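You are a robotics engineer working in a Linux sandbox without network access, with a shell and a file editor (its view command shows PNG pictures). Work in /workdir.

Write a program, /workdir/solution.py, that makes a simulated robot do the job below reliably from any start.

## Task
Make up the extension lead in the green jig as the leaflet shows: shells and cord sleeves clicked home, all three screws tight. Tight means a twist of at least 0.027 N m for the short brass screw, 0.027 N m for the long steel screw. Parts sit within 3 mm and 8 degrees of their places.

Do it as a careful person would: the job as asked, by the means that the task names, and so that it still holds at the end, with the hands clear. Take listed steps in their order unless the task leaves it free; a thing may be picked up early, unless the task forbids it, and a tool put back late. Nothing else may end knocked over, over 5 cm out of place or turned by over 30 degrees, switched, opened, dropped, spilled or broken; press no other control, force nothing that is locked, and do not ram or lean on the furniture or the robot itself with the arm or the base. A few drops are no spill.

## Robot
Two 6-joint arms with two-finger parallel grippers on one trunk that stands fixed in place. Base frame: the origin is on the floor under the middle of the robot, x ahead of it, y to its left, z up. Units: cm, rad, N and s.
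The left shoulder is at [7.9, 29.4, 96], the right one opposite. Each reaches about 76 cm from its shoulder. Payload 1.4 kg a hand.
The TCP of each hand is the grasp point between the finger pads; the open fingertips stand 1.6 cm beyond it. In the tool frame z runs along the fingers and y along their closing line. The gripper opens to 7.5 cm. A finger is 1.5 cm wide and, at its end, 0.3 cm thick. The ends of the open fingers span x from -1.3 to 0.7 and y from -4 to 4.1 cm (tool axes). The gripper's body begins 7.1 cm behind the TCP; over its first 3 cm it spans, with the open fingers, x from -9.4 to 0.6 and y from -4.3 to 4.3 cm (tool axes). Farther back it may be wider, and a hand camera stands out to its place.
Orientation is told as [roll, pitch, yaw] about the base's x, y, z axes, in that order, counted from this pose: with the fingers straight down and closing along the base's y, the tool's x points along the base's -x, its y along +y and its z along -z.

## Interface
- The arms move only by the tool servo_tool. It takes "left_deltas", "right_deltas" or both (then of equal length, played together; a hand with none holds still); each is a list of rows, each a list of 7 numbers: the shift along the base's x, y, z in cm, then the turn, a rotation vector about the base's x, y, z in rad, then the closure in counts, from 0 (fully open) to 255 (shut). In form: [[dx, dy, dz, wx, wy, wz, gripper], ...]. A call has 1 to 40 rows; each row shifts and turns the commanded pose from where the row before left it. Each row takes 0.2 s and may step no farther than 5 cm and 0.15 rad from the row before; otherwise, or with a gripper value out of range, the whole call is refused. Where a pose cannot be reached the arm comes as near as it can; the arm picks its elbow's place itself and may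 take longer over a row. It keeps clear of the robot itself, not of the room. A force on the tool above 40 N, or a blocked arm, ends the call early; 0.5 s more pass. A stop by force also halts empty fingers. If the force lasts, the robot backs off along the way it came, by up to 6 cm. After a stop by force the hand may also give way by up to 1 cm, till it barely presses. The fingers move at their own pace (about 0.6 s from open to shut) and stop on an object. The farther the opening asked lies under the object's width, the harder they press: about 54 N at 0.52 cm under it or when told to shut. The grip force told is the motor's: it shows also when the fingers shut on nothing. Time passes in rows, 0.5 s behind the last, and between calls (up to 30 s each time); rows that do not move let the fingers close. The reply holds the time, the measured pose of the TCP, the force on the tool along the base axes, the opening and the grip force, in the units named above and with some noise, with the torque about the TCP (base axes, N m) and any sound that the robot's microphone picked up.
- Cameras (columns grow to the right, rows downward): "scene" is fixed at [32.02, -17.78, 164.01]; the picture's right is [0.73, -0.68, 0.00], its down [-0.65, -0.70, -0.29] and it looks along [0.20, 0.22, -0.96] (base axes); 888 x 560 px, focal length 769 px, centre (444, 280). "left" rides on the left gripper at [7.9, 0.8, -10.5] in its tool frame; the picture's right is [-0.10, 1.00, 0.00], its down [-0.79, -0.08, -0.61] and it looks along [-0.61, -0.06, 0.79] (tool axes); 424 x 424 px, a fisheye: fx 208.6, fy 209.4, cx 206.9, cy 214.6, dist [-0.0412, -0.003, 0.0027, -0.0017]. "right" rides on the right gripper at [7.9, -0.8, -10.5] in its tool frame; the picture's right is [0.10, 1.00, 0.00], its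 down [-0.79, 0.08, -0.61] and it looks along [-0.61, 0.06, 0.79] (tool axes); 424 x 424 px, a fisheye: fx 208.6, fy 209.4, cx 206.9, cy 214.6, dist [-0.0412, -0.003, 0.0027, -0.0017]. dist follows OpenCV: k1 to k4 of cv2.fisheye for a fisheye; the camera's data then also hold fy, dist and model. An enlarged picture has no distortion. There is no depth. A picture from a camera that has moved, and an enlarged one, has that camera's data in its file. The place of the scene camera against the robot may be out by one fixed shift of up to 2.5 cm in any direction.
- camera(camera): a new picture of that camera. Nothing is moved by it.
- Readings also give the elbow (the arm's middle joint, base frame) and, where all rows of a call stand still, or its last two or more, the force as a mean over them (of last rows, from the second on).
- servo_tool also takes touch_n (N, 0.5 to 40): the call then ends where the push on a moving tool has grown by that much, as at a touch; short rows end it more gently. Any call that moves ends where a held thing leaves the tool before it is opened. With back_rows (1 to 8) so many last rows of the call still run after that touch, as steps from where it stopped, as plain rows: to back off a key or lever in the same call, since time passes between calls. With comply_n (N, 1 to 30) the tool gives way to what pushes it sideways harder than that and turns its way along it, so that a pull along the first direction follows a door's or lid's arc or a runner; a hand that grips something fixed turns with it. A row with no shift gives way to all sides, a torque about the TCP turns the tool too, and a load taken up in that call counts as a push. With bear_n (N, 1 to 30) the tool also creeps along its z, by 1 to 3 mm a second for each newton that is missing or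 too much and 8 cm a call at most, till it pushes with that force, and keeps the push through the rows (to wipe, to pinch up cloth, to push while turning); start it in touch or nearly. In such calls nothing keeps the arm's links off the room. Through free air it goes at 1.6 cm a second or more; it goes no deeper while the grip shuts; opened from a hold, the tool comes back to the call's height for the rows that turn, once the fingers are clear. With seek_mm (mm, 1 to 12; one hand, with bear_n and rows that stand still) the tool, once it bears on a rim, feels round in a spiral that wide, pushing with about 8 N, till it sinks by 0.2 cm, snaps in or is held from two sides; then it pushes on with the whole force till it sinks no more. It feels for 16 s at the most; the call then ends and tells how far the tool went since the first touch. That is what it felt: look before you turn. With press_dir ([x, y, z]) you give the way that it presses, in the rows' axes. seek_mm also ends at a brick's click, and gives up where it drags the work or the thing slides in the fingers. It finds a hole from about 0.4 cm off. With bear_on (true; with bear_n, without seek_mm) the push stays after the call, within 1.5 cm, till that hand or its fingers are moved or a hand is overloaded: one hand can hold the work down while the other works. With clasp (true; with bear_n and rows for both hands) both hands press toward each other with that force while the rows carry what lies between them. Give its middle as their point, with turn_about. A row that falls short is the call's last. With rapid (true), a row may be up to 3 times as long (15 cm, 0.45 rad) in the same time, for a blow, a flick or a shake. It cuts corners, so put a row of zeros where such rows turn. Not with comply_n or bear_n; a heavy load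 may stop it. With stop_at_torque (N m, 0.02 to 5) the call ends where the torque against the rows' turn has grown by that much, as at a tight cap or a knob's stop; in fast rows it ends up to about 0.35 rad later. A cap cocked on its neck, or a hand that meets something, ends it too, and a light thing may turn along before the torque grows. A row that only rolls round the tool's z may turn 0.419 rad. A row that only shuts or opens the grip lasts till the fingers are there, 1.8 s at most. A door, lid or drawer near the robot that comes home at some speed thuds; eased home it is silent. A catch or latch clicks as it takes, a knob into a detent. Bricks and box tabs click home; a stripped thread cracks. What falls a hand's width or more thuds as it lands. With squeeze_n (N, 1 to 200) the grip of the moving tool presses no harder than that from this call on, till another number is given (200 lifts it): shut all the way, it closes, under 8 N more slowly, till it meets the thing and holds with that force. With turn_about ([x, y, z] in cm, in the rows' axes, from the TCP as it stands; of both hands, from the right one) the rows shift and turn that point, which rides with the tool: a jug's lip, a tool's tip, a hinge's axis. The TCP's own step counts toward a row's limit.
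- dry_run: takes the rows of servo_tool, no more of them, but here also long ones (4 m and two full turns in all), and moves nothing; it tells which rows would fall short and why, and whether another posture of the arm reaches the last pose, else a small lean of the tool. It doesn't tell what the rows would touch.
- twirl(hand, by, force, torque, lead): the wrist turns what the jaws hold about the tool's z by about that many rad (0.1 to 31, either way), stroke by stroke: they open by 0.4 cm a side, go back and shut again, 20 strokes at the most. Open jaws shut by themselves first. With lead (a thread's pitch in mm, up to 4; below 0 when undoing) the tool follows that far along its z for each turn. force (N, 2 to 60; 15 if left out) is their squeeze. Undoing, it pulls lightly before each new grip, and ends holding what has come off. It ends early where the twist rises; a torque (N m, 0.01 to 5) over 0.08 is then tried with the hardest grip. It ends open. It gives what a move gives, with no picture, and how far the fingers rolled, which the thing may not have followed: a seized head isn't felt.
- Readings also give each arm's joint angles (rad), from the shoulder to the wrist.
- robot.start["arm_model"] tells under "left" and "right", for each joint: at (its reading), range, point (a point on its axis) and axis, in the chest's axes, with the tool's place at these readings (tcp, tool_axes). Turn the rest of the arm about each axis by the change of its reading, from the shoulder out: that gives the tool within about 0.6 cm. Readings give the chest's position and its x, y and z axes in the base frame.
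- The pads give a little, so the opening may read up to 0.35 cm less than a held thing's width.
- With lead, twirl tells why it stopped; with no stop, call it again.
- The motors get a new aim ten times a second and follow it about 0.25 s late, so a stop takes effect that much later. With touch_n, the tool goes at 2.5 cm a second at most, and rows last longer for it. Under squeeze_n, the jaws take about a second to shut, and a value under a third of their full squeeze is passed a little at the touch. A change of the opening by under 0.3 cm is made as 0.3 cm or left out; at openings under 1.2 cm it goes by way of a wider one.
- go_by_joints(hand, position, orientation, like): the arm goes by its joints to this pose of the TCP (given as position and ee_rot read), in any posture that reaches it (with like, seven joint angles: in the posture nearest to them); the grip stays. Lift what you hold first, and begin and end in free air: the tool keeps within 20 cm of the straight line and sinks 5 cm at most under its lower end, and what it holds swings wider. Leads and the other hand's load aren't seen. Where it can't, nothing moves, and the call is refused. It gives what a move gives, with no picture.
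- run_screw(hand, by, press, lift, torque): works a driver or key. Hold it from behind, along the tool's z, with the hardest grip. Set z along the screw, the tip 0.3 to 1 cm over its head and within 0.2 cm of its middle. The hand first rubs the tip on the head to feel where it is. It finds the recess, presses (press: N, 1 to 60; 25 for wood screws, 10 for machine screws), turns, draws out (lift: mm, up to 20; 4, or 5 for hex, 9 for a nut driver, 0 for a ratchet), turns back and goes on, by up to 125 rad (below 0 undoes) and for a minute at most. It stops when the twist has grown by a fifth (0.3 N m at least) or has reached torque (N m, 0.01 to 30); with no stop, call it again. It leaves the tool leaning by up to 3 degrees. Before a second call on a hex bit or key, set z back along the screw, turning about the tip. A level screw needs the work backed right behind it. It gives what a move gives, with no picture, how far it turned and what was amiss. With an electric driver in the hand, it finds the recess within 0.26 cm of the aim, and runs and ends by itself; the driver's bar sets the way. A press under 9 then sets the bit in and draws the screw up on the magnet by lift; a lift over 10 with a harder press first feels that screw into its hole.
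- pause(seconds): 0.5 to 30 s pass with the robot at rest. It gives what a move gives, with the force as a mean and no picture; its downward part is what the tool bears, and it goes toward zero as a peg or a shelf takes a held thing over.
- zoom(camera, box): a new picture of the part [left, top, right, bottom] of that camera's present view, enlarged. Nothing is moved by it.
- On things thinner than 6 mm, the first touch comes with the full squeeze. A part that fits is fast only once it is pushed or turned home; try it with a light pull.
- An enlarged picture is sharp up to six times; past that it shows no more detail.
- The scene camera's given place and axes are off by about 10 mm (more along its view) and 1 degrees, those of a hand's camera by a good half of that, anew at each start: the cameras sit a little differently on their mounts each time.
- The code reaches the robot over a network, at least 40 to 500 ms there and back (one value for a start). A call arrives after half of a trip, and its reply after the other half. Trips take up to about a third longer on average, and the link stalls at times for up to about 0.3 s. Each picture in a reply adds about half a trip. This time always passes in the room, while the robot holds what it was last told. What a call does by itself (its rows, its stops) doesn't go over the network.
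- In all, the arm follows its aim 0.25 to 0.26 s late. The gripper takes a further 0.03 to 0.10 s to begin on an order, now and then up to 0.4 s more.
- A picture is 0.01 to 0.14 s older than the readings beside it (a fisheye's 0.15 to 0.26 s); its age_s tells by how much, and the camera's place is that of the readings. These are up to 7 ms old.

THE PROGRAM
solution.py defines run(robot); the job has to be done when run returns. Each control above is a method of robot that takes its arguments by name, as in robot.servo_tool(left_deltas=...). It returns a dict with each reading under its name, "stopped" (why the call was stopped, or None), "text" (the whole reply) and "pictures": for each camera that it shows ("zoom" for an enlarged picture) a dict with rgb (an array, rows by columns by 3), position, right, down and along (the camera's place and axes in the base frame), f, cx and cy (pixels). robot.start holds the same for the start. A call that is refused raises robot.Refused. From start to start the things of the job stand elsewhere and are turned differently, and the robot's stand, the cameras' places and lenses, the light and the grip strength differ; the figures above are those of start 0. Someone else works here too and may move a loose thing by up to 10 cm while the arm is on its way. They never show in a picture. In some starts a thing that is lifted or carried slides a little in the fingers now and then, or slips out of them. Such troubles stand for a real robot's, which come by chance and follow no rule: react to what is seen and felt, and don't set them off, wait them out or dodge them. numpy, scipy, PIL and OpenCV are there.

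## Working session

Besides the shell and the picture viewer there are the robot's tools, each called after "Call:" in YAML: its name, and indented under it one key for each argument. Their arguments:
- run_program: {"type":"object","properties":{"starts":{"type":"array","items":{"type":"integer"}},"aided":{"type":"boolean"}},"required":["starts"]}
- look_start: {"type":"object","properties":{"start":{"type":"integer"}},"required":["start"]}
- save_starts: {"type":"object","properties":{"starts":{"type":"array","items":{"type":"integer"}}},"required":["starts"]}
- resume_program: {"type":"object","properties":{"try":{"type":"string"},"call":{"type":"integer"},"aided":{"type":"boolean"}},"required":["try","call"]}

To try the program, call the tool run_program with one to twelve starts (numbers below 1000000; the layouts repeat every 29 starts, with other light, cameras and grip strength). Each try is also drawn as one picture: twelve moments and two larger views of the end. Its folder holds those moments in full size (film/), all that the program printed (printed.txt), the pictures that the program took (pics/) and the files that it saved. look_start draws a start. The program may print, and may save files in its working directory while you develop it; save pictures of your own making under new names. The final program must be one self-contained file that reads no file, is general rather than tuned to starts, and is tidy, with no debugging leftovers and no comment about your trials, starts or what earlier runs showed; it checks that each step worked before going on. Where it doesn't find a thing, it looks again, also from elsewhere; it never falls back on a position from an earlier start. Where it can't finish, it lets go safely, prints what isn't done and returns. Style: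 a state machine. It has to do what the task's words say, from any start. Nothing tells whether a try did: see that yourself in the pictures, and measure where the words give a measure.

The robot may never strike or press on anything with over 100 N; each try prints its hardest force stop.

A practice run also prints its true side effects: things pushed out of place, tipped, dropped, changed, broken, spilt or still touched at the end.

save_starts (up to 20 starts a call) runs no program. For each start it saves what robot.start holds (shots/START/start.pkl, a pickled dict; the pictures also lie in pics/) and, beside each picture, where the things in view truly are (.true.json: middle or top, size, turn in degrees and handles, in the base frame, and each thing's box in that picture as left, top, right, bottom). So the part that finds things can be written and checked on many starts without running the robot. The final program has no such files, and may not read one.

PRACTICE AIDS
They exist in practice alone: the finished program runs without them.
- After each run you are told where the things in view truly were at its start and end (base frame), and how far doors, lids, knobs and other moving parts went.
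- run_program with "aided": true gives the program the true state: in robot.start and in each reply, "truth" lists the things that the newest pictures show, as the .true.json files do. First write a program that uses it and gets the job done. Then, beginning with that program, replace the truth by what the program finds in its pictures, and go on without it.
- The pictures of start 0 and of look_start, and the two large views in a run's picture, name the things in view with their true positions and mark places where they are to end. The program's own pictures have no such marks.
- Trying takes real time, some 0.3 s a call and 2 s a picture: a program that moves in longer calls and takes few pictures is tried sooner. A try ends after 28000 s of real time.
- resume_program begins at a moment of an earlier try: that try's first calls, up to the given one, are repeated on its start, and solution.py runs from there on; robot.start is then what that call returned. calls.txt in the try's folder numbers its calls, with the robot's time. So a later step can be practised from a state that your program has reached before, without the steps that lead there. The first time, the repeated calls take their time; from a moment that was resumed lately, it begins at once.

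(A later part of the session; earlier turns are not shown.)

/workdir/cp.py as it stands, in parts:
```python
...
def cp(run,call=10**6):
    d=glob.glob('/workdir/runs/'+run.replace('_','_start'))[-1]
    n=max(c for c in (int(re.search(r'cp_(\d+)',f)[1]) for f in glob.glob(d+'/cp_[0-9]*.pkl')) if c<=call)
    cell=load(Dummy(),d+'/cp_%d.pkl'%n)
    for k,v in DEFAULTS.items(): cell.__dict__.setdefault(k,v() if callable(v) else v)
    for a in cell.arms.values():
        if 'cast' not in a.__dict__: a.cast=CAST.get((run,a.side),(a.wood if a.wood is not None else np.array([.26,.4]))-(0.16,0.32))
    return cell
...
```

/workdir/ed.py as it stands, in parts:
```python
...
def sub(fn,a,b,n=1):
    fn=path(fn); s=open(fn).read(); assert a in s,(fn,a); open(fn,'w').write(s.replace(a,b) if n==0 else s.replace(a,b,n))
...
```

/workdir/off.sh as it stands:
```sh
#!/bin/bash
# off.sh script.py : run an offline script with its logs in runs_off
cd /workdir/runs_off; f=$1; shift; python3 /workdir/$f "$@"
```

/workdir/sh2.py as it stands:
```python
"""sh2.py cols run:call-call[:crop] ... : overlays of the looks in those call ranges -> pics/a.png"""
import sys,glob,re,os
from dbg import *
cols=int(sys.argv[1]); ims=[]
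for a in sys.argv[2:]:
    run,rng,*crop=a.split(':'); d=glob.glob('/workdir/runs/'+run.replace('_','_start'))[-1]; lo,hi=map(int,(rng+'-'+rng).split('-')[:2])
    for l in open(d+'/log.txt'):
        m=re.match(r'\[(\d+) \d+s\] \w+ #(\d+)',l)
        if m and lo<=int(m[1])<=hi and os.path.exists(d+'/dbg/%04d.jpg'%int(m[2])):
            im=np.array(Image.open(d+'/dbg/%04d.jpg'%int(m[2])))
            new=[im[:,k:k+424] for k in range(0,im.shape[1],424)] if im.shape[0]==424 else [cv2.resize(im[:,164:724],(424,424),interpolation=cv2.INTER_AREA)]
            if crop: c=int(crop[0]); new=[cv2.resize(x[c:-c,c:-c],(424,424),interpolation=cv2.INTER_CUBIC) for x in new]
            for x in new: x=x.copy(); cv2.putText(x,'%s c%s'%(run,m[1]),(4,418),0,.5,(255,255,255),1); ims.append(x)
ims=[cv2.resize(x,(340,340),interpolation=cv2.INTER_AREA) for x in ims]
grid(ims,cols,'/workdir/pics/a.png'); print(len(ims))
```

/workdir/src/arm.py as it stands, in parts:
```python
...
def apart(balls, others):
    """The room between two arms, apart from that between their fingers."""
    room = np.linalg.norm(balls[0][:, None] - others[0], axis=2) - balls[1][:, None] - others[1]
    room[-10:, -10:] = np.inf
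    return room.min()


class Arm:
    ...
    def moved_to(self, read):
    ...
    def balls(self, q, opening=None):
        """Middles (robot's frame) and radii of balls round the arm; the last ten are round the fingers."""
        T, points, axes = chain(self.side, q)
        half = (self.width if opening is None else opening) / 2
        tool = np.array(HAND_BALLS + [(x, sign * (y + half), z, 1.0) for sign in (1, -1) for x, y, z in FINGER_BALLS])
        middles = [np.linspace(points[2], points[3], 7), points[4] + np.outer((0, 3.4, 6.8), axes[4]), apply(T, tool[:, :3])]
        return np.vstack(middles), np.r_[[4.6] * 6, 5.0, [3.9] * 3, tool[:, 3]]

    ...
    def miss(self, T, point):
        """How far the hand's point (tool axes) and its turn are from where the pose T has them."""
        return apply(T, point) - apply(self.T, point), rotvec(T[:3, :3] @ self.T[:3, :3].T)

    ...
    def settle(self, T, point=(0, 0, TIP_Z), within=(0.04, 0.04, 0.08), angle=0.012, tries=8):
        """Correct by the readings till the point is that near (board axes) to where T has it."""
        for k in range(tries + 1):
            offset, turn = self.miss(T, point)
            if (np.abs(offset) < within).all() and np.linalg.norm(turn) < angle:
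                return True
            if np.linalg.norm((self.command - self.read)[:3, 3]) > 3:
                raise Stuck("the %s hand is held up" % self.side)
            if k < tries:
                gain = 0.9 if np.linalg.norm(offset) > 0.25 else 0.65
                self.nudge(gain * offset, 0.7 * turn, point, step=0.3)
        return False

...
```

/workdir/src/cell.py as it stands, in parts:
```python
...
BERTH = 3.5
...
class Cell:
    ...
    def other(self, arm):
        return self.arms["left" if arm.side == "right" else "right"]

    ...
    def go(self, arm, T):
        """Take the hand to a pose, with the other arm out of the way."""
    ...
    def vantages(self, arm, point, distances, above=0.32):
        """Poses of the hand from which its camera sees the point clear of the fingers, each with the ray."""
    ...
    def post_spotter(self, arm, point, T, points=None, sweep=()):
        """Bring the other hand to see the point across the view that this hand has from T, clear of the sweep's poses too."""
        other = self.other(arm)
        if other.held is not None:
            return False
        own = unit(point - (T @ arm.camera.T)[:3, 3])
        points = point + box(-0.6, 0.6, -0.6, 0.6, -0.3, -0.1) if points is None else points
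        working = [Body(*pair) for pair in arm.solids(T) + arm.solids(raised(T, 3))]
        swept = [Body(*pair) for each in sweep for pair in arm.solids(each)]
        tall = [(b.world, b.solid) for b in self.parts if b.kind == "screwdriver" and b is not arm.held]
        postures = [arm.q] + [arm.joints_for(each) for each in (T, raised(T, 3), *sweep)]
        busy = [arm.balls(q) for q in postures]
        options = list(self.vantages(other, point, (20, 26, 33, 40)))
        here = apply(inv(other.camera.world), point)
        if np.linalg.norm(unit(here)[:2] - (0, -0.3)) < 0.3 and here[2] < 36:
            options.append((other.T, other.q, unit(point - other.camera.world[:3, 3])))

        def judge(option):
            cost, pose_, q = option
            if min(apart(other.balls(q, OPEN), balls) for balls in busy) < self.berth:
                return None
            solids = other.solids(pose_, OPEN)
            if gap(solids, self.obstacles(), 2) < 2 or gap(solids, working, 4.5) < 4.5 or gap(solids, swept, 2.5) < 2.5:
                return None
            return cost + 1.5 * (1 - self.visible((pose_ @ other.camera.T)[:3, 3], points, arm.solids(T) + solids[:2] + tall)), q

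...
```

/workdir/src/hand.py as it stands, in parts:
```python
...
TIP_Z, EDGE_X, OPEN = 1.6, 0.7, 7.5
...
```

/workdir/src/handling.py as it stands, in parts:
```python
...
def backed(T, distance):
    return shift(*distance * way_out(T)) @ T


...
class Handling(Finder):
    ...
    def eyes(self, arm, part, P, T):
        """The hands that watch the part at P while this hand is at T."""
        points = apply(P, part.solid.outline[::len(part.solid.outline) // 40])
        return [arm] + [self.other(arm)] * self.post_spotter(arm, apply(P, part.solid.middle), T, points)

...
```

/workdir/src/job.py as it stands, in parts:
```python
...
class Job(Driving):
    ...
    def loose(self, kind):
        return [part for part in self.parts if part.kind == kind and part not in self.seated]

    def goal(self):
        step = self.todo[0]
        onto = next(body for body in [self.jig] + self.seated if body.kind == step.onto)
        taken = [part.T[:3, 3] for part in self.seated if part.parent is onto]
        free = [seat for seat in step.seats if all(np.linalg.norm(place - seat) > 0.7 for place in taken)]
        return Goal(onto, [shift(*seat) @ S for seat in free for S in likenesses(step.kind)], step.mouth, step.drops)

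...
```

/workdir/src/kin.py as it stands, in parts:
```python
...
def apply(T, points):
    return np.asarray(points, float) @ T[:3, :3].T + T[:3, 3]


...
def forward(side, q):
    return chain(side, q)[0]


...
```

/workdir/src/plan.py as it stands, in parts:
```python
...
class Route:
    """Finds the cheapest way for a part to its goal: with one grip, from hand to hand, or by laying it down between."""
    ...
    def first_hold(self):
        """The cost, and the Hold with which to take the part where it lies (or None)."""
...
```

```bash
cd /workdir && for s in 59:830:960 62:1100:1290; do IFS=: read r a b <<<$s; echo "## $r"; awk -v a=$a -v b=$b '{n=substr($1,2)+0} n>=a && n<=b' runs/080_start$r/log.txt | grep -E "PUT|put |seat|TRUE|pressed|press (15|21|24|27|30)|SOUND|STOP|trouble" | cut -c1-130; done; for r in 29 42 60 64; do echo "## $r"; grep -E "seat black" runs/080_start$r/log.txt | cut -c1-100 | head -5; done; grep -hE "seat (black|white) sleeve" runs/071_*/log.txt | cut -c1-100; python3 sh2.py 4 080_59:860-885:50
```

```text
## 59
[831 1750s] PUT right tilt=[12. -1.] x=[-1.   0.1] open=1.98 cost=0.04 gT=[1.35 0.   1.49] w=0.88 drop=0.10 [5.02 0.   0.86 0.   0
[846 1782s] put (array([ 0.066,  0.067, -0.101]), array([ 0.   , -0.001, -0.002])) [ 0.295 -0.415  1.196]
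[851 1787s] seat black sleeve [-0.054  0.11   0.193  0.065  0.051  0.12 ]
[851 1787s] TRUE [ 5.2 -4.7  2.5  4.   6. ] est [ 5.22 -4.55  2.47]
[865 1811s] press 15 [ 1.049 -0.932 17.326] [ 4.742 -4.976  2.211]
[867 1815s] press 21 [ 0.641 -1.387 22.538] [ 4.873 -5.221  1.955]
[868 1817s] press 24 [ 1.146 -1.573 25.549] [ 4.893 -5.305  1.863]
[869 1819s] press 27 [ 0.693 -1.238 25.891] [ 4.98  -5.543  1.377]
[870 1821s] press 30 [ 0.928 -2.306 28.959] [ 5.045 -5.543  1.313]
[874 1827s] pressed (-0.75, 0, 0.14) [-0.054  0.167  0.196  0.054  0.048  0.209]
[891 1852s] press 15 [-0.09  -0.438 16.346] [ 5.01  -4.964  2.194]
[893 1855s] press 21 [ 0.418 -1.661 22.474] [ 5.185 -5.204  1.918]
[894 1857s] press 24 [ 1.127 -2.195 24.492] [ 5.147 -5.293  1.86 ]
[895 1859s] press 27 [ 0.298 -0.883 25.903] [ 5.264 -5.466  1.46 ]
[896 1861s] press 30 [ 0.323 -1.026 28.672] [ 5.216 -5.566  1.319]
[900 1867s] pressed (-0.6, 0, 0.14) [-0.045  0.175  0.164  0.082  0.048  0.21 ]
[918 1907s] press 15 [ 0.914 -1.961 21.613] [ 4.292 -4.922  2.27 ]
[920 1911s] press 21 [ 1.188 -2.309 26.441] [ 4.383 -5.184  2.001]
[921 1913s] press 24 [ 1.099 -1.898 27.985] [ 4.453 -5.333  1.653]
[922 1915s] press 27 [ 0.765 -2.281 30.709] [ 4.528 -5.394  1.464]
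[923 1916s] STOPPED stopped in row 4 (right hand): the arm was blocked (hand on something outside); the commanded pose is now the 
[923 1916s] press 30 [-0.201 -0.103  0.198] [ 3.944 -4.845  2.714]
[927 1923s] pressed (-1.15, 0, 0.12) [-0.101  0.153  0.178  0.086  0.03   0.217]
[947 1954s] press 15 [ 1.11  -2.54  20.527] [ 4.873 -4.92   2.276]
[949 1958s] press 21 [ 0.182 -1.22  26.949] [ 4.926 -5.193  2.038]
[950 1960s] press 24 [ 0.463 -1.201 28.71 ] [ 5.01  -5.247  1.77 ]
[951 1962s] STOPPED stopped in row 6 (right hand): the arm was blocked (hand on something outside); the commanded pose is now the 
[951 1962s] press 27 [ 1.043 -2.797 30.934] [ 4.931 -5.012  2.691]
[955 1968s] pressed (-0.6, 0, 0.14) [-0.117  0.17   0.129  0.1    0.021  0.243]
[955 1968s] trouble the black sleeve does not click
## 62
[1101 2436s] seat rail [-0.001 -0.044 -0.064  0.003  0.    -0.002]
[1101 2436s] TRUE [-0.5 -3.6  2.2  0.   0. ] est [-0.54 -3.61  2.17]
[1101 2436s] TRUE [-0.5 -3.6  2.2  0.   0. ] est [-0.54 -3.61  2.17]
[1122 2466s] PUT right tilt=[ 0. -2.] x=[-1.  0.] open=1.98 cost=0.00 gT=[1.15 0.   1.43] w=0.88 drop=0.10 [5.02 0.   0.86 0.   0.
[1123 2468s] trouble the arms are in each other's way
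[1124 2472s] trouble the arms are in each other's way
[1126 2479s] trouble the arms are in each other's way
[1176 2572s] PUT right tilt=[12. -2.] x=[-1.  0.] open=1.98 cost=0.00 gT=[1.35 0.   1.49] w=0.88 drop=0.10 [5.02 0.   0.86 0.   0.
[1189 2590s] put (array([ 0.042,  0.092, -0.103]), array([ 0.005, -0.002, -0.002])) [-0.405 -0.212  0.795]
[1193 2593s] seat black sleeve [-0.068  0.013  0.244  0.027  0.074  0.038]
[1193 2593s] TRUE [ 4.8 -2.6  2.6  2.   6. ] est [ 4.81 -2.47  2.54]
[1211 2618s] SOUND heard: snap
[1212 2620s] press 15 [ 0.807 -2.885 24.802] [ 4.382 -2.725  2.465]
[1215 2626s] TRUE [ 4.8 -2.6  2.3  3.   0. ] est [ 4.88 -2.49  2.29]
[1236 2655s] PUT right tilt=[ 0. -0.] x=[-1. -0.] open=1.98 cost=0.01 gT=[1.15 0.   1.43] w=0.88 drop=0.10 [2.07 0.   0.66 0.   0.
[1250 2683s] put (array([-0.07 ,  0.085, -0.157]), array([0.004, 0.002, 0.004])) [-0.203 -0.506  0.391]
[1254 2686s] seat white sleeve [-0.048 -0.03   0.249 -0.054  0.071  0.019]
[1254 2686s] TRUE [3.5 3.2 2.4 1.  6. ] est [3.47 3.24 2.43]
[1274 2720s] press 15 [-0.363 -0.381 19.435] [3.436 3.272 2.118]
[1275 2721s] SOUND heard: snap
[1276 2723s] press 21 [-0.207 -0.297 24.048] [3.427 3.17  1.934]
[1279 2729s] TRUE [3.5 3.2 2.2 0.  0. ] est [3.53 3.28 2.13]
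[1282 2749s] trouble the arms are in each other's way
## 29
[922 1974s] seat black sleeve [-0.066  0.153  0.179  0.078  0.02   0.267]
[1128 2384s] seat black sleeve [-0.038  0.152  0.2    0.014  0.057  0.237]
## 42
[840 1692s] seat black sleeve [-0.038  0.151  0.185  0.057  0.027  0.234]
## 60
[884 2068s] seat black sleeve [-0.074  0.107  0.209  0.096  0.054  0.161]
[1057 2352s] seat black sleeve [-0.067  0.128  0.226  0.106  0.057  0.181]
[1214 2621s] seat black sleeve [-0.089  0.155  0.202  0.047  0.038  0.109]
[1388 2935s] seat black sleeve [-0.097  0.132  0.264  0.075  0.052  0.157]
[1558 3239s] seat black sleeve [-0.095  0.046  0.227  0.051 -0.012  0.032]
## 64
[805 1721s] seat black sleeve [-0.043  0.122 -0.064  0.031  0.133  0.185]
[995 2080s] seat black sleeve [-0.087  0.119  0.22   0.087  0.058  0.19 ]
[1167 2390s] seat black sleeve [-0.074  0.131  0.224  0.099  0.056  0.193]
[1324 2672s] seat black sleeve [-0.067  0.129  0.212  0.045  0.075  0.179]
[1502 2997s] seat black sleeve [ 0.423 -0.294 -0.    -0.037  0.212  0.22 ]
[619 1254s] seat black sleeve [-0.07   0.061  0.213  0.05   0.05   0.067]
[585 1178s] seat black sleeve [-0.058  0.022  0.217  0.035  0.055  0.038]
[681 1339s] seat white sleeve [-0.032 -0.071  0.225 -0.054  0.06   0.004]
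[632 1347s] seat black sleeve [-0.049  0.045  0.211  0.048  0.061  0.037]
[702 1475s] seat white sleeve [-0.071 -0.029  0.242 -0.031  0.055  0.004]
[578 1217s] seat black sleeve [-0.082  0.     0.229  0.03   0.06   0.057]
[684 1421s] seat white sleeve [-0.031  0.007  0.231 -0.062  0.065  0.005]
3
```

View /workdir/pics/a.png

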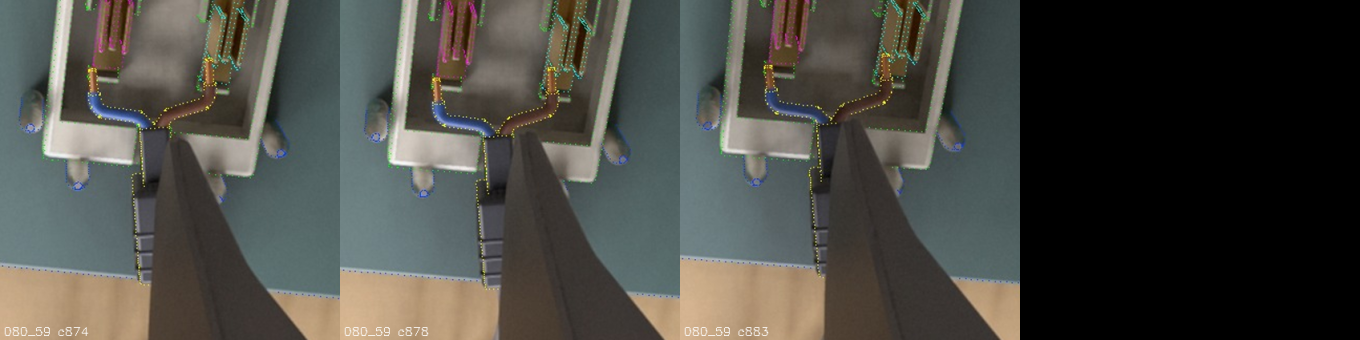

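```bash
cd /workdir && python3 - <<'E'
from ed import sub
sub('arm.py','''        middles = [np.linspace(points[2], points[3], 7), points[4] + np.outer((0, 3.4, 6.8), axes[4]), apply(T, tool[:, :3])]
        return np.vstack(middles), np.r_[[4.6] * 6, 5.0, [3.9] * 3, tool[:, 3]]''','''        links = [np.linspace(points[1], points[2], 6, endpoint=False), np.linspace(points[2], points[3], 7)]
        middles = links + [points[4] + np.outer((0, 3.4, 6.8), axes[4]), apply(T, tool[:, :3])]
        return np.vstack(middles), np.r_[[5.0] * 7, [4.6] * 5, 5.0, [3.9] * 3, tool[:, 3]]''')
sub('arm.py','''        for k in range(tries + 1):
            offset, turn = self.miss(T, point)
''','''        lag = (self.command - self.read)[:3, 3]
        for k in range(tries + 1):
            offset, turn = self.miss(T, point)
''')
sub('arm.py','if np.linalg.norm((self.command - self.read)[:3, 3]) > 3:','if np.linalg.norm((self.command - self.read)[:3, 3] - lag) > 3:')
sub('cell.py','''        if other.held is not None:
            return False
        own =''','''        if other.held is not None or self.berth > BERTH + 1:
            return False
        own =''')
sub('cell.py','''            solids = other.solids(pose_, OPEN)
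''','''            if min(apart(other.balls(between, OPEN), busy[0]) for between in np.linspace(other.q, q, 16)) < min(self.berth, room) - 0.5:
                return None
            solids = other.solids(pose_, OPEN)
''')
sub('cell.py','''        options = list(self.vantages(other, point, (20, 26, 33, 40)))
''','''        options, room = list(self.vantages(other, point, (20, 26, 33, 40))), apart(other.balls(other.q, OPEN), busy[0])
''')
sub('cell.py','apart(other.balls(between, OPEN), busy[0]) for between in','apart(other.balls(passed, OPEN), busy[0]) for passed in')
E
cat > t23.py <<'E'
from cp import *
for run,c in (('080_43',426),('080_44',320),('080_45',473),('080_47',660),('080_48',688),('080_62',1279),('080_62',1101)):
    cell=cp(run,c); out=[]
    cell.note=lambda *a: out.append(' '.join(str(np.round(x,2)) if not isinstance(x,str) else x for x in a)) if a[0] in('spotter','detour') else None
    part=min(cell.loose(cell.wanted),key=lambda p:Route(cell,p,cell.goal()).first_hold()[0]); h=Route(cell,part,cell.goal()).first_hold()[1]
    for a in cell.arms.values():
        a.follow=(lambda a: lambda P,**k: a.moved_to(forward(a.side,P[-1])))(a); a.grip=lambda *x:None
    t=time.process_time(); cell.go(h.arm,backed(h.T,HOVER)); e=cell.eyes(h.arm,part,part.world,h.T)
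    print(run,c,part.kind,h.arm.side,len(e),out,cell.other(h.arm).q.round(1),'%.1fs'%(time.process_time()-t))
E
./off.sh t23.py; grep -n "== ROUTE\|== SEAT black\|== PICK black" runs/080_start59/log.txt | grep black | head -4
```

```text
080_43 426 prong left 2 ['spotter 1.75'] [0.1 0.9 1.2 1.3 0.8 2. ] 0.8s
080_44 320 prong right 1 ['spotter 2.73'] [ 0.   0.   1.9  1.  -0.   0. ] 0.8s
080_45 473 prong left 1 ['spotter inf'] [0.1 0.9 1.  1.1 0.8 1.5] 0.7s
080_47 660 black sleeve right 2 ['spotter 1.52'] [-1.2  0.7  1.6  0.2  0.4  0.5] 0.6s
080_48 688 black sleeve right 2 ['spotter 1.75'] [-1.2  0.7  1.6  0.1  0.4  0.5] 0.8s
080_62 1279 cream upper shell right 2 ['spotter 2.3'] [-0.   0.5  1.8  0.8 -0.8 -1.5] 0.7s
080_62 1101 black sleeve right 2 ['spotter 1.85'] [-1.2  0.7  1.7 -0.   0.2  0.3] 0.3s
356:[810 1700s] == PICK black sleeve real 2360 cpu 372
364:[831 1750s] == ROUTE black sleeve real 2410 cpu 377
366:[831 1750s] == SEAT black sleeve real 2411 cpu 377
435:[967 1995s] == PICK black sleeve real 2690 cpu 406
```

```bash
cd /workdir; wc -l src/*; ls runs | tail -20
```

```text
      6 src/HEAD.txt
      0 src/__pycache__
    307 src/arm.py
    382 src/cell.py
    274 src/detect.py
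    210 src/driving.py
    443 src/fit.py
    108 src/grips.py
     39 src/hand.py
    279 src/handling.py
    310 src/job.py
    136 src/kin.py
    173 src/parts.py
    131 src/passing.py
    263 src/plan.py
     69 src/search.py
   3130 total
073_start30
074_start30
075_start30
076_start35
077_start41
078_start41
079_start42
079_start43
080_start29
080_start42
080_start43
080_start44
080_start45
080_start46
080_start47
080_start48
080_start59
080_start60
080_start62
080_start64wc: src/__pycache__: Is a directory
```

```bash
cd /workdir; cat src/job.py
```

```text
from driving import *

# ---------------------------------------------------------------- the job, as a state machine

Step = namedtuple("Step", "kind onto seats mouth drops spots", defaults=[()])
POLES = (POLE_Y, -POLE_Y)
BLOCK, PLUG, BLOCK_LID, PLUG_LID = "cream lower shell", "white lower shell", "cream upper shell", "white upper shell"
Spot = namedtuple("Spot", "place turns pitches opening", defaults=[range(0, 360, 30), WIDE[:5], 0.0])

# A sleeve's neck lies in a notch that is too narrow for both fingers: one finger presses it, or the corner of both from inside.
NECK_SPOTS = [*[Spot((x, 0, 0.14), (0, 180), WIDE[:3], 3.2) for x in (-0.75, -0.6)],
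              Spot((-1.15, 0, 0.12), (0, 180), WIDE[3:5]), Spot((-0.6, 0, 0.14))]

# A part begins to enter at the mouth's height above its seat, is let go within the drops above it,
# and is pressed at the spots till it clicks.
LEAFLET = [
    Step(BLOCK, "jig", [(0, BLOCK_Y, JIG_TOP)], 1.4, (0.1, 0.7), [Spot((x, 0, z)) for x, z in ((-0.3, 0.2), (0.9, 0.89), (-0.6, 0.2))]),
    Step(PLUG, "jig", [(PLUG_X, PLUG_Y, JIG_TOP)], 1.2, (0.1, 0.6), [Spot((x, 0, z)) for x, z in ((PLUG_SCREW, 0.68), (0.5, 0.15))]),
    *[Step("prong", PLUG, [(-2.25, y, 0.55) for y in POLES], 0.5, (0, 0.2))] * 2,
    *[Step("rail", BLOCK, [(RAIL_X, y, 0.75) for y in POLES], 0.7, (0, 0.3))] * 2,
    Step("black sleeve", BLOCK, [(5.02, 0, 0.86)], 0.5, (0.1, 0.3), NECK_SPOTS),
    Step("white sleeve", PLUG, [(2.07, 0, 0.66)], 0.5, (0.1, 0.3), NECK_SPOTS),
    Step(BLOCK_LID, BLOCK, [(0, 0, BLOCK_SEAM)], 0.6, (0, 0.4), [Spot((x, 0, 1.13)) for x in (-0.3, 0.3, 1.9, -1.9)]),
    Step(PLUG_LID, PLUG, [(0, 0, PLUG_SEAM)], 0.5, (0, 0.3), [Spot((x, 0, 0.66)) for x in (0.15, -0.2, 0.8, -1.1)]),
    *[Step("steel screw", BLOCK_LID, [(x, 0, 1.37) for x in BLOCK_SCREWS], 1.56, (0.44, 0.64))] * 2,
    Step("brass screw", PLUG_LID, [(PLUG_SCREW, 0, 0.9)], 1.2, (0.3, 0.6)),
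]
SCATTERED = ((BLOCK_LID, 1), ("rail", 2), ("prong", 2), ("brass screw", 1), ("steel screw", 2))
LESSONS = (("right", [(0, 0, 0), (12, 0, 0), (-12, -3, 0), (0, 0, 0)]), ("left", [(-14, -3, 0), (-26, -3, 0), (-4, -3, 0), (-20, -4, 0)]))
SCATTER, TROUBLES_PER_STEP = np.array([-24.0, -2.0, 0.0]), 10

State = Enum("State", "REGISTER LEARN SURVEY NEXT FIND FREE PICK ROUTE PASS LAY SEAT CHECK PRESS DRAG FETCH TIGHTEN STOW RESTORE RECOVER FINISH END")


class Job(Driving):
    def __init__(self, robot):
        super().__init__(robot)
        self.todo, self.seated, self.tight = list(LEAFLET), [], []
        self.part = self.grip = self.route = self.how = self.seat = self.trouble = self.failed = None
        self.unregistered, self.unlearnt, self.unsurveyed, self.overview = list(SIDES), list(LESSONS), list(SCATTERED), []
        self.troubles, self.heard, self.jammed, self.stowed, self.state = 0, 0, False, True, State.REGISTER

    def run(self):
        while self.state is not State.END:
            self.note("state", self.state.name)
            try:
                self.state = getattr(self, "on_" + self.state.name.lower())()
            except Exception as trouble:
                self.note("trouble", trouble)
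                self.trouble, self.failed, self.troubles = trouble, self.state, self.troubles + 1
                given_up = State.END if self.failed is State.FINISH else State.FINISH
                self.state = given_up if self.troubles > TROUBLES_PER_STEP or self.failed is State.FINISH else State.RECOVER

    @property
    def holder(self):
        return next((arm for arm in self.arms.values() if arm.held is not None), None)

    @property
    def wanted(self):
        return self.todo[0].kind if self.todo else "screwdriver"

    @property
    def slack_screws(self):
        return [part for part in self.seated if part.kind.endswith("screw") and part not in self.tight]

    def loose(self, kind):
        return [part for part in self.parts if part.kind == kind and part not in self.seated]

    def goal(self):
        step = self.todo[0]
        onto = next(body for body in [self.jig] + self.seated if body.kind == step.onto)
        taken = [part.T[:3, 3] for part in self.seated if part.parent is onto]
        free = [seat for seat in step.seats if all(np.linalg.norm(place - seat) > 0.7 for place in taken)]
        return Goal(onto, [shift(*seat) @ S for seat in free for S in likenesses(step.kind)], step.mouth, step.drops)

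    def onward(self):
        """The state that takes up the work from where it stands."""
        for pending, state in ((self.unregistered, State.REGISTER), (self.unlearnt, State.LEARN), (self.unsurveyed, State.SURVEY)):
            if pending:
                return state
        if self.part is None and (self.todo or self.slack_screws) and self.drag_needed() is not None:
            return State.DRAG
        if self.todo:
            return State.PICK if self.holder is None else State.ROUTE
        if self.slack_screws:
            return State.FETCH
        if not self.stowed:
            return State.FETCH if self.holder is None else State.STOW
        return State.RESTORE if np.linalg.norm(self.dragged) > 1.5 else State.FINISH

    def sits(self, part, seat):
        """Whether a part of the present step lies in a seat, or as far in it as it goes before it is pressed."""
        step, P = self.todo[0], self.goal().onto.world @ seat
        off = twist(inv(P) @ part.world)
        if part.kind.endswith("screw"):
            return np.linalg.norm(apply(inv(P) @ part.world, (0, 0, -0.5))[:2]) < 0.2 and off[2] < 0.2 and part.world[2, 2] > 0.985
        if step.spots:
            return np.hypot(*off[:2]) < 0.25 and off[2] < 0.55 and np.linalg.norm(off[3:]) < (0.4 if "sleeve" in step.kind else 0.15)
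        return np.hypot(*off[:2]) < 0.2 and part.proud(P) < 0.23 and np.linalg.norm(off[3:]) < 0.2

    def step_done(self):
        if self.part.kind.endswith("screw"):
            self.part.T = self.seat
        self.seated.append(self.part)
        self.todo.pop(0)
        return State.NEXT

    # ---- states

    def on_register(self):
        arm = self.arms[self.unregistered[0]]
        self.other(arm).follow([PARKED])
        self.register(arm)
        self.unregistered.pop(0)
        if not self.unregistered:
            self.parts = [Part(kind, T).doubt((0.05, 0.05, 0.03, 0.01, 0.01, 0.01)) for kind, T in HOMES.items()]
        return State.NEXT

    def on_learn(self):
        side, points = self.unlearnt[0]
        if not self.learn_arm(self.arms[side], points):
            self.unregistered.append(side)
            raise Stuck("the %s camera does not know the board again" % side)
        if len(self.unlearnt) == 1:
            for arm in self.arms.values():
                self.calibrate_fingers(arm)
        self.unlearnt.pop(0)
        return State.NEXT

    def on_survey(self):
        kind, count = self.unsurveyed[0]
        self.overview = self.overview or self.scan([tile for tile in TILES if -45 < tile[0] < 0 and tile[1] < 7])
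        self.locate(kind, self.overview, count - len(self.loose(kind)))
        self.unsurveyed.pop(0)
        return State.NEXT

    def on_next(self):
        self.part, self.troubles, self.heard, self.berth = self.holder and self.holder.held, 0, self.clicks, BERTH
        return self.onward()

    def on_find(self):
        """Look for a part of the present step, in widening rings round where it was last seen."""
        distances = np.linalg.norm((TILES - self.last_seen.get(self.wanted, SCATTER))[:, :2], axis=1)
        for near, far in ((-1, 7), (7, 15), (15, 28), (28, np.inf)):
            if self.locate(self.wanted, self.scan([tile for tile, d in zip(TILES, distances) if near < d <= far])):
                return self.onward()
        raise Stuck("no %s is to be seen" % self.wanted)

    def on_pick(self):
        goal, parts = self.goal(), self.loose(self.todo[0].kind)
        for part, seat in product(parts, goal.seats):
            if self.sits(part, seat) and not self.jammed:
                self.part, self.seat = part, seat
                part.attach(goal.onto)
                return State.CHECK
        if not parts:
            return State.FIND
        for part in parts:
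            part.face_up()
        routes = [Route(self, part, goal) for part in [part for part in parts if gap([(part.world, part.solid)], [goal.onto], 1.0) < 1.0] or parts]
        _, hold, self.route = min(((*route.first_hold(), route) for route in routes), key=lambda option: option[0])
        self.part = self.route.part
        if hold is None:
            return State.FREE
        self.grip = hold.grip
        self.pick(self.part, hold)
        return State.ROUTE

    def on_free(self):
        """Carry or push a part that cannot be taken on from where it lies to a better place."""
        self.troubles, self.route, self.grip = self.troubles + 1, None, None
        if self.troubles > TROUBLES_PER_STEP:
            raise Stuck("the fingers cannot get at the %s" % self.part.kind)
        hold = self.any_hold(self.part, self.troubles)
        if hold is not None:
            self.pick(self.part, hold)
            self.set_down(hold.arm)
            self.revisit(self.part)
            return State.PICK
        shove = self.best_shove(self.part, [part for part in self.parts if part not in self.seated and part.kind in GRIPS])
        if shove is None:
            raise Stuck("the fingers cannot get at the %s" % self.part.kind)
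        self.shove(*shove)
        self.seek(shove.body)
        return State.PICK

    def on_route(self):
        arm = self.holder
        if self.part.kind.endswith(("screw", "prong")):
            self.inspect(arm)
        self.route = self.route or Route(self, self.part, self.goal())
        name, self.how = self.route.next_step(arm)
        return State[name]

    def on_pass(self):
        self.grip = self.how.grip
        self.hand_over(self.holder, self.how)
        return State.ROUTE

    def on_lay(self):
        hold, place = self.how
        self.put(hold, self.board, place, 0.6)
        return State.PICK

    def on_seat(self):
        hold, self.seat = self.how
        self.put(hold, self.route.goal.onto, self.seat, self.todo[0].mouth)
        self.route, self.how, self.jammed = None, None, False
        return State.CHECK

    def on_check(self):
        self.note("check", self.part.kind, twist(inv(self.seat) @ self.part.T), self.part.proud(self.goal().onto.world @ self.seat))
        if not self.sits(self.part, self.seat):
            raise Stuck("the %s does not sit in its place" % self.part.kind)
        return State.PRESS if self.todo[0].spots else self.step_done()

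    def on_press(self):
        for spot in self.todo[0].spots:
            if self.clicks > self.heard or self.press(self.part, self.seat, spot):
                return self.step_done()
            self.note("pressed", spot.place, twist(inv(self.seat) @ self.part.T))
        self.jammed = True
        raise Stuck("the %s does not click" % self.part.kind)

    def on_drag(self):
        self.drag_jig(self.drag_needed())
        return self.onward()

    def on_fetch(self):
        if self.holder is None:
            self.part = next(iter(self.loose("screwdriver")), None)
            if self.part is None:
                return State.FIND
            self.stowed = False
            self.fetch_driver(self.part)
        if not self.slack_screws:
            return State.STOW
        if self.holder.side == "left":
            self.pass_driver(self.holder)
        return State.TIGHTEN

    def on_tighten(self):
        screw = self.slack_screws[0]
        self.tighten(screw)
        self.tight.append(screw)
        return State.NEXT

    def on_stow(self):
        if self.holder.side == "right":
            self.pass_driver(self.holder)
        self.stow_driver()
        if np.linalg.norm(self.part.middle - apply(HOMES["screwdriver"], self.part.solid.middle)) > 1.5:
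            raise Stuck("the screwdriver does not stand in its holder")
        self.stowed = True
        return State.NEXT

    def on_restore(self):
        self.drag_jig(-self.dragged)
        return self.onward()

    def on_recover(self):
        """Get the hands clear, see what has become of the part in work, and go on from there."""
        arm, self.route = self.holder, None
        dropped = arm is not None and arm.emptied
        if dropped:
            self.part.attach(None)
            arm.held = None
        if self.unregistered:
            return State.REGISTER
        for each in self.arms.values():
            self.withdraw(each)
        if isinstance(self.trouble, Crowded):
            self.berth = min(self.berth + 1, BERTH + 2)
        elif self.todo and self.grip is not None:
            shun(self.wanted, self.grip)
        if self.holder is not None and self.todo and (self.failed in (State.ROUTE, State.FREE, State.RECOVER) or self.troubles % 3 == 0):
            self.set_down(self.holder)
        if isinstance(self.trouble, Askew):
            self.pass_driver(self.holder)
        elif self.holder is not None:
            self.park(self.other(self.holder))
            self.inspect(self.holder)
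            if self.todo:
                self.holder.meant_grip = self.holder.present_grip()
        elif self.part in self.parts and dropped:
            self.seek(self.part)
        elif self.part in self.parts:
            at_seat = self.failed in (State.SEAT, State.CHECK, State.PRESS)
            self.revisit(self.part, *[self.goal().onto.world @ self.seat] if at_seat else [])
        return self.onward()

    def on_finish(self):
        """Let go of what is held, take the hands away, and tell what is not done."""
        for arm in self.arms.values():
            with suppress(Exception):
                if arm.held is not None and not arm.emptied:
                    self.stow_driver() if arm.side == "left" and not self.todo else self.set_down(arm)
        for arm in self.arms.values():
            arm.held = None
            with suppress(Exception):
                self.withdraw(arm)
                self.park(arm)
        undone = ["%s not fitted" % step.kind for step in self.todo] + ["%s not tight" % screw.kind for screw in self.slack_screws]
        undone += ["screwdriver not put back"] * (not self.stowed) + ["jig not put back"] * int(np.linalg.norm(self.dragged) > 1.5)
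        print("Not done (%s): %s." % (self.trouble, ", ".join(undone)) if undone else "The extension lead is made up.")
        return State.END


def run(robot):
    Job(robot).run()
```

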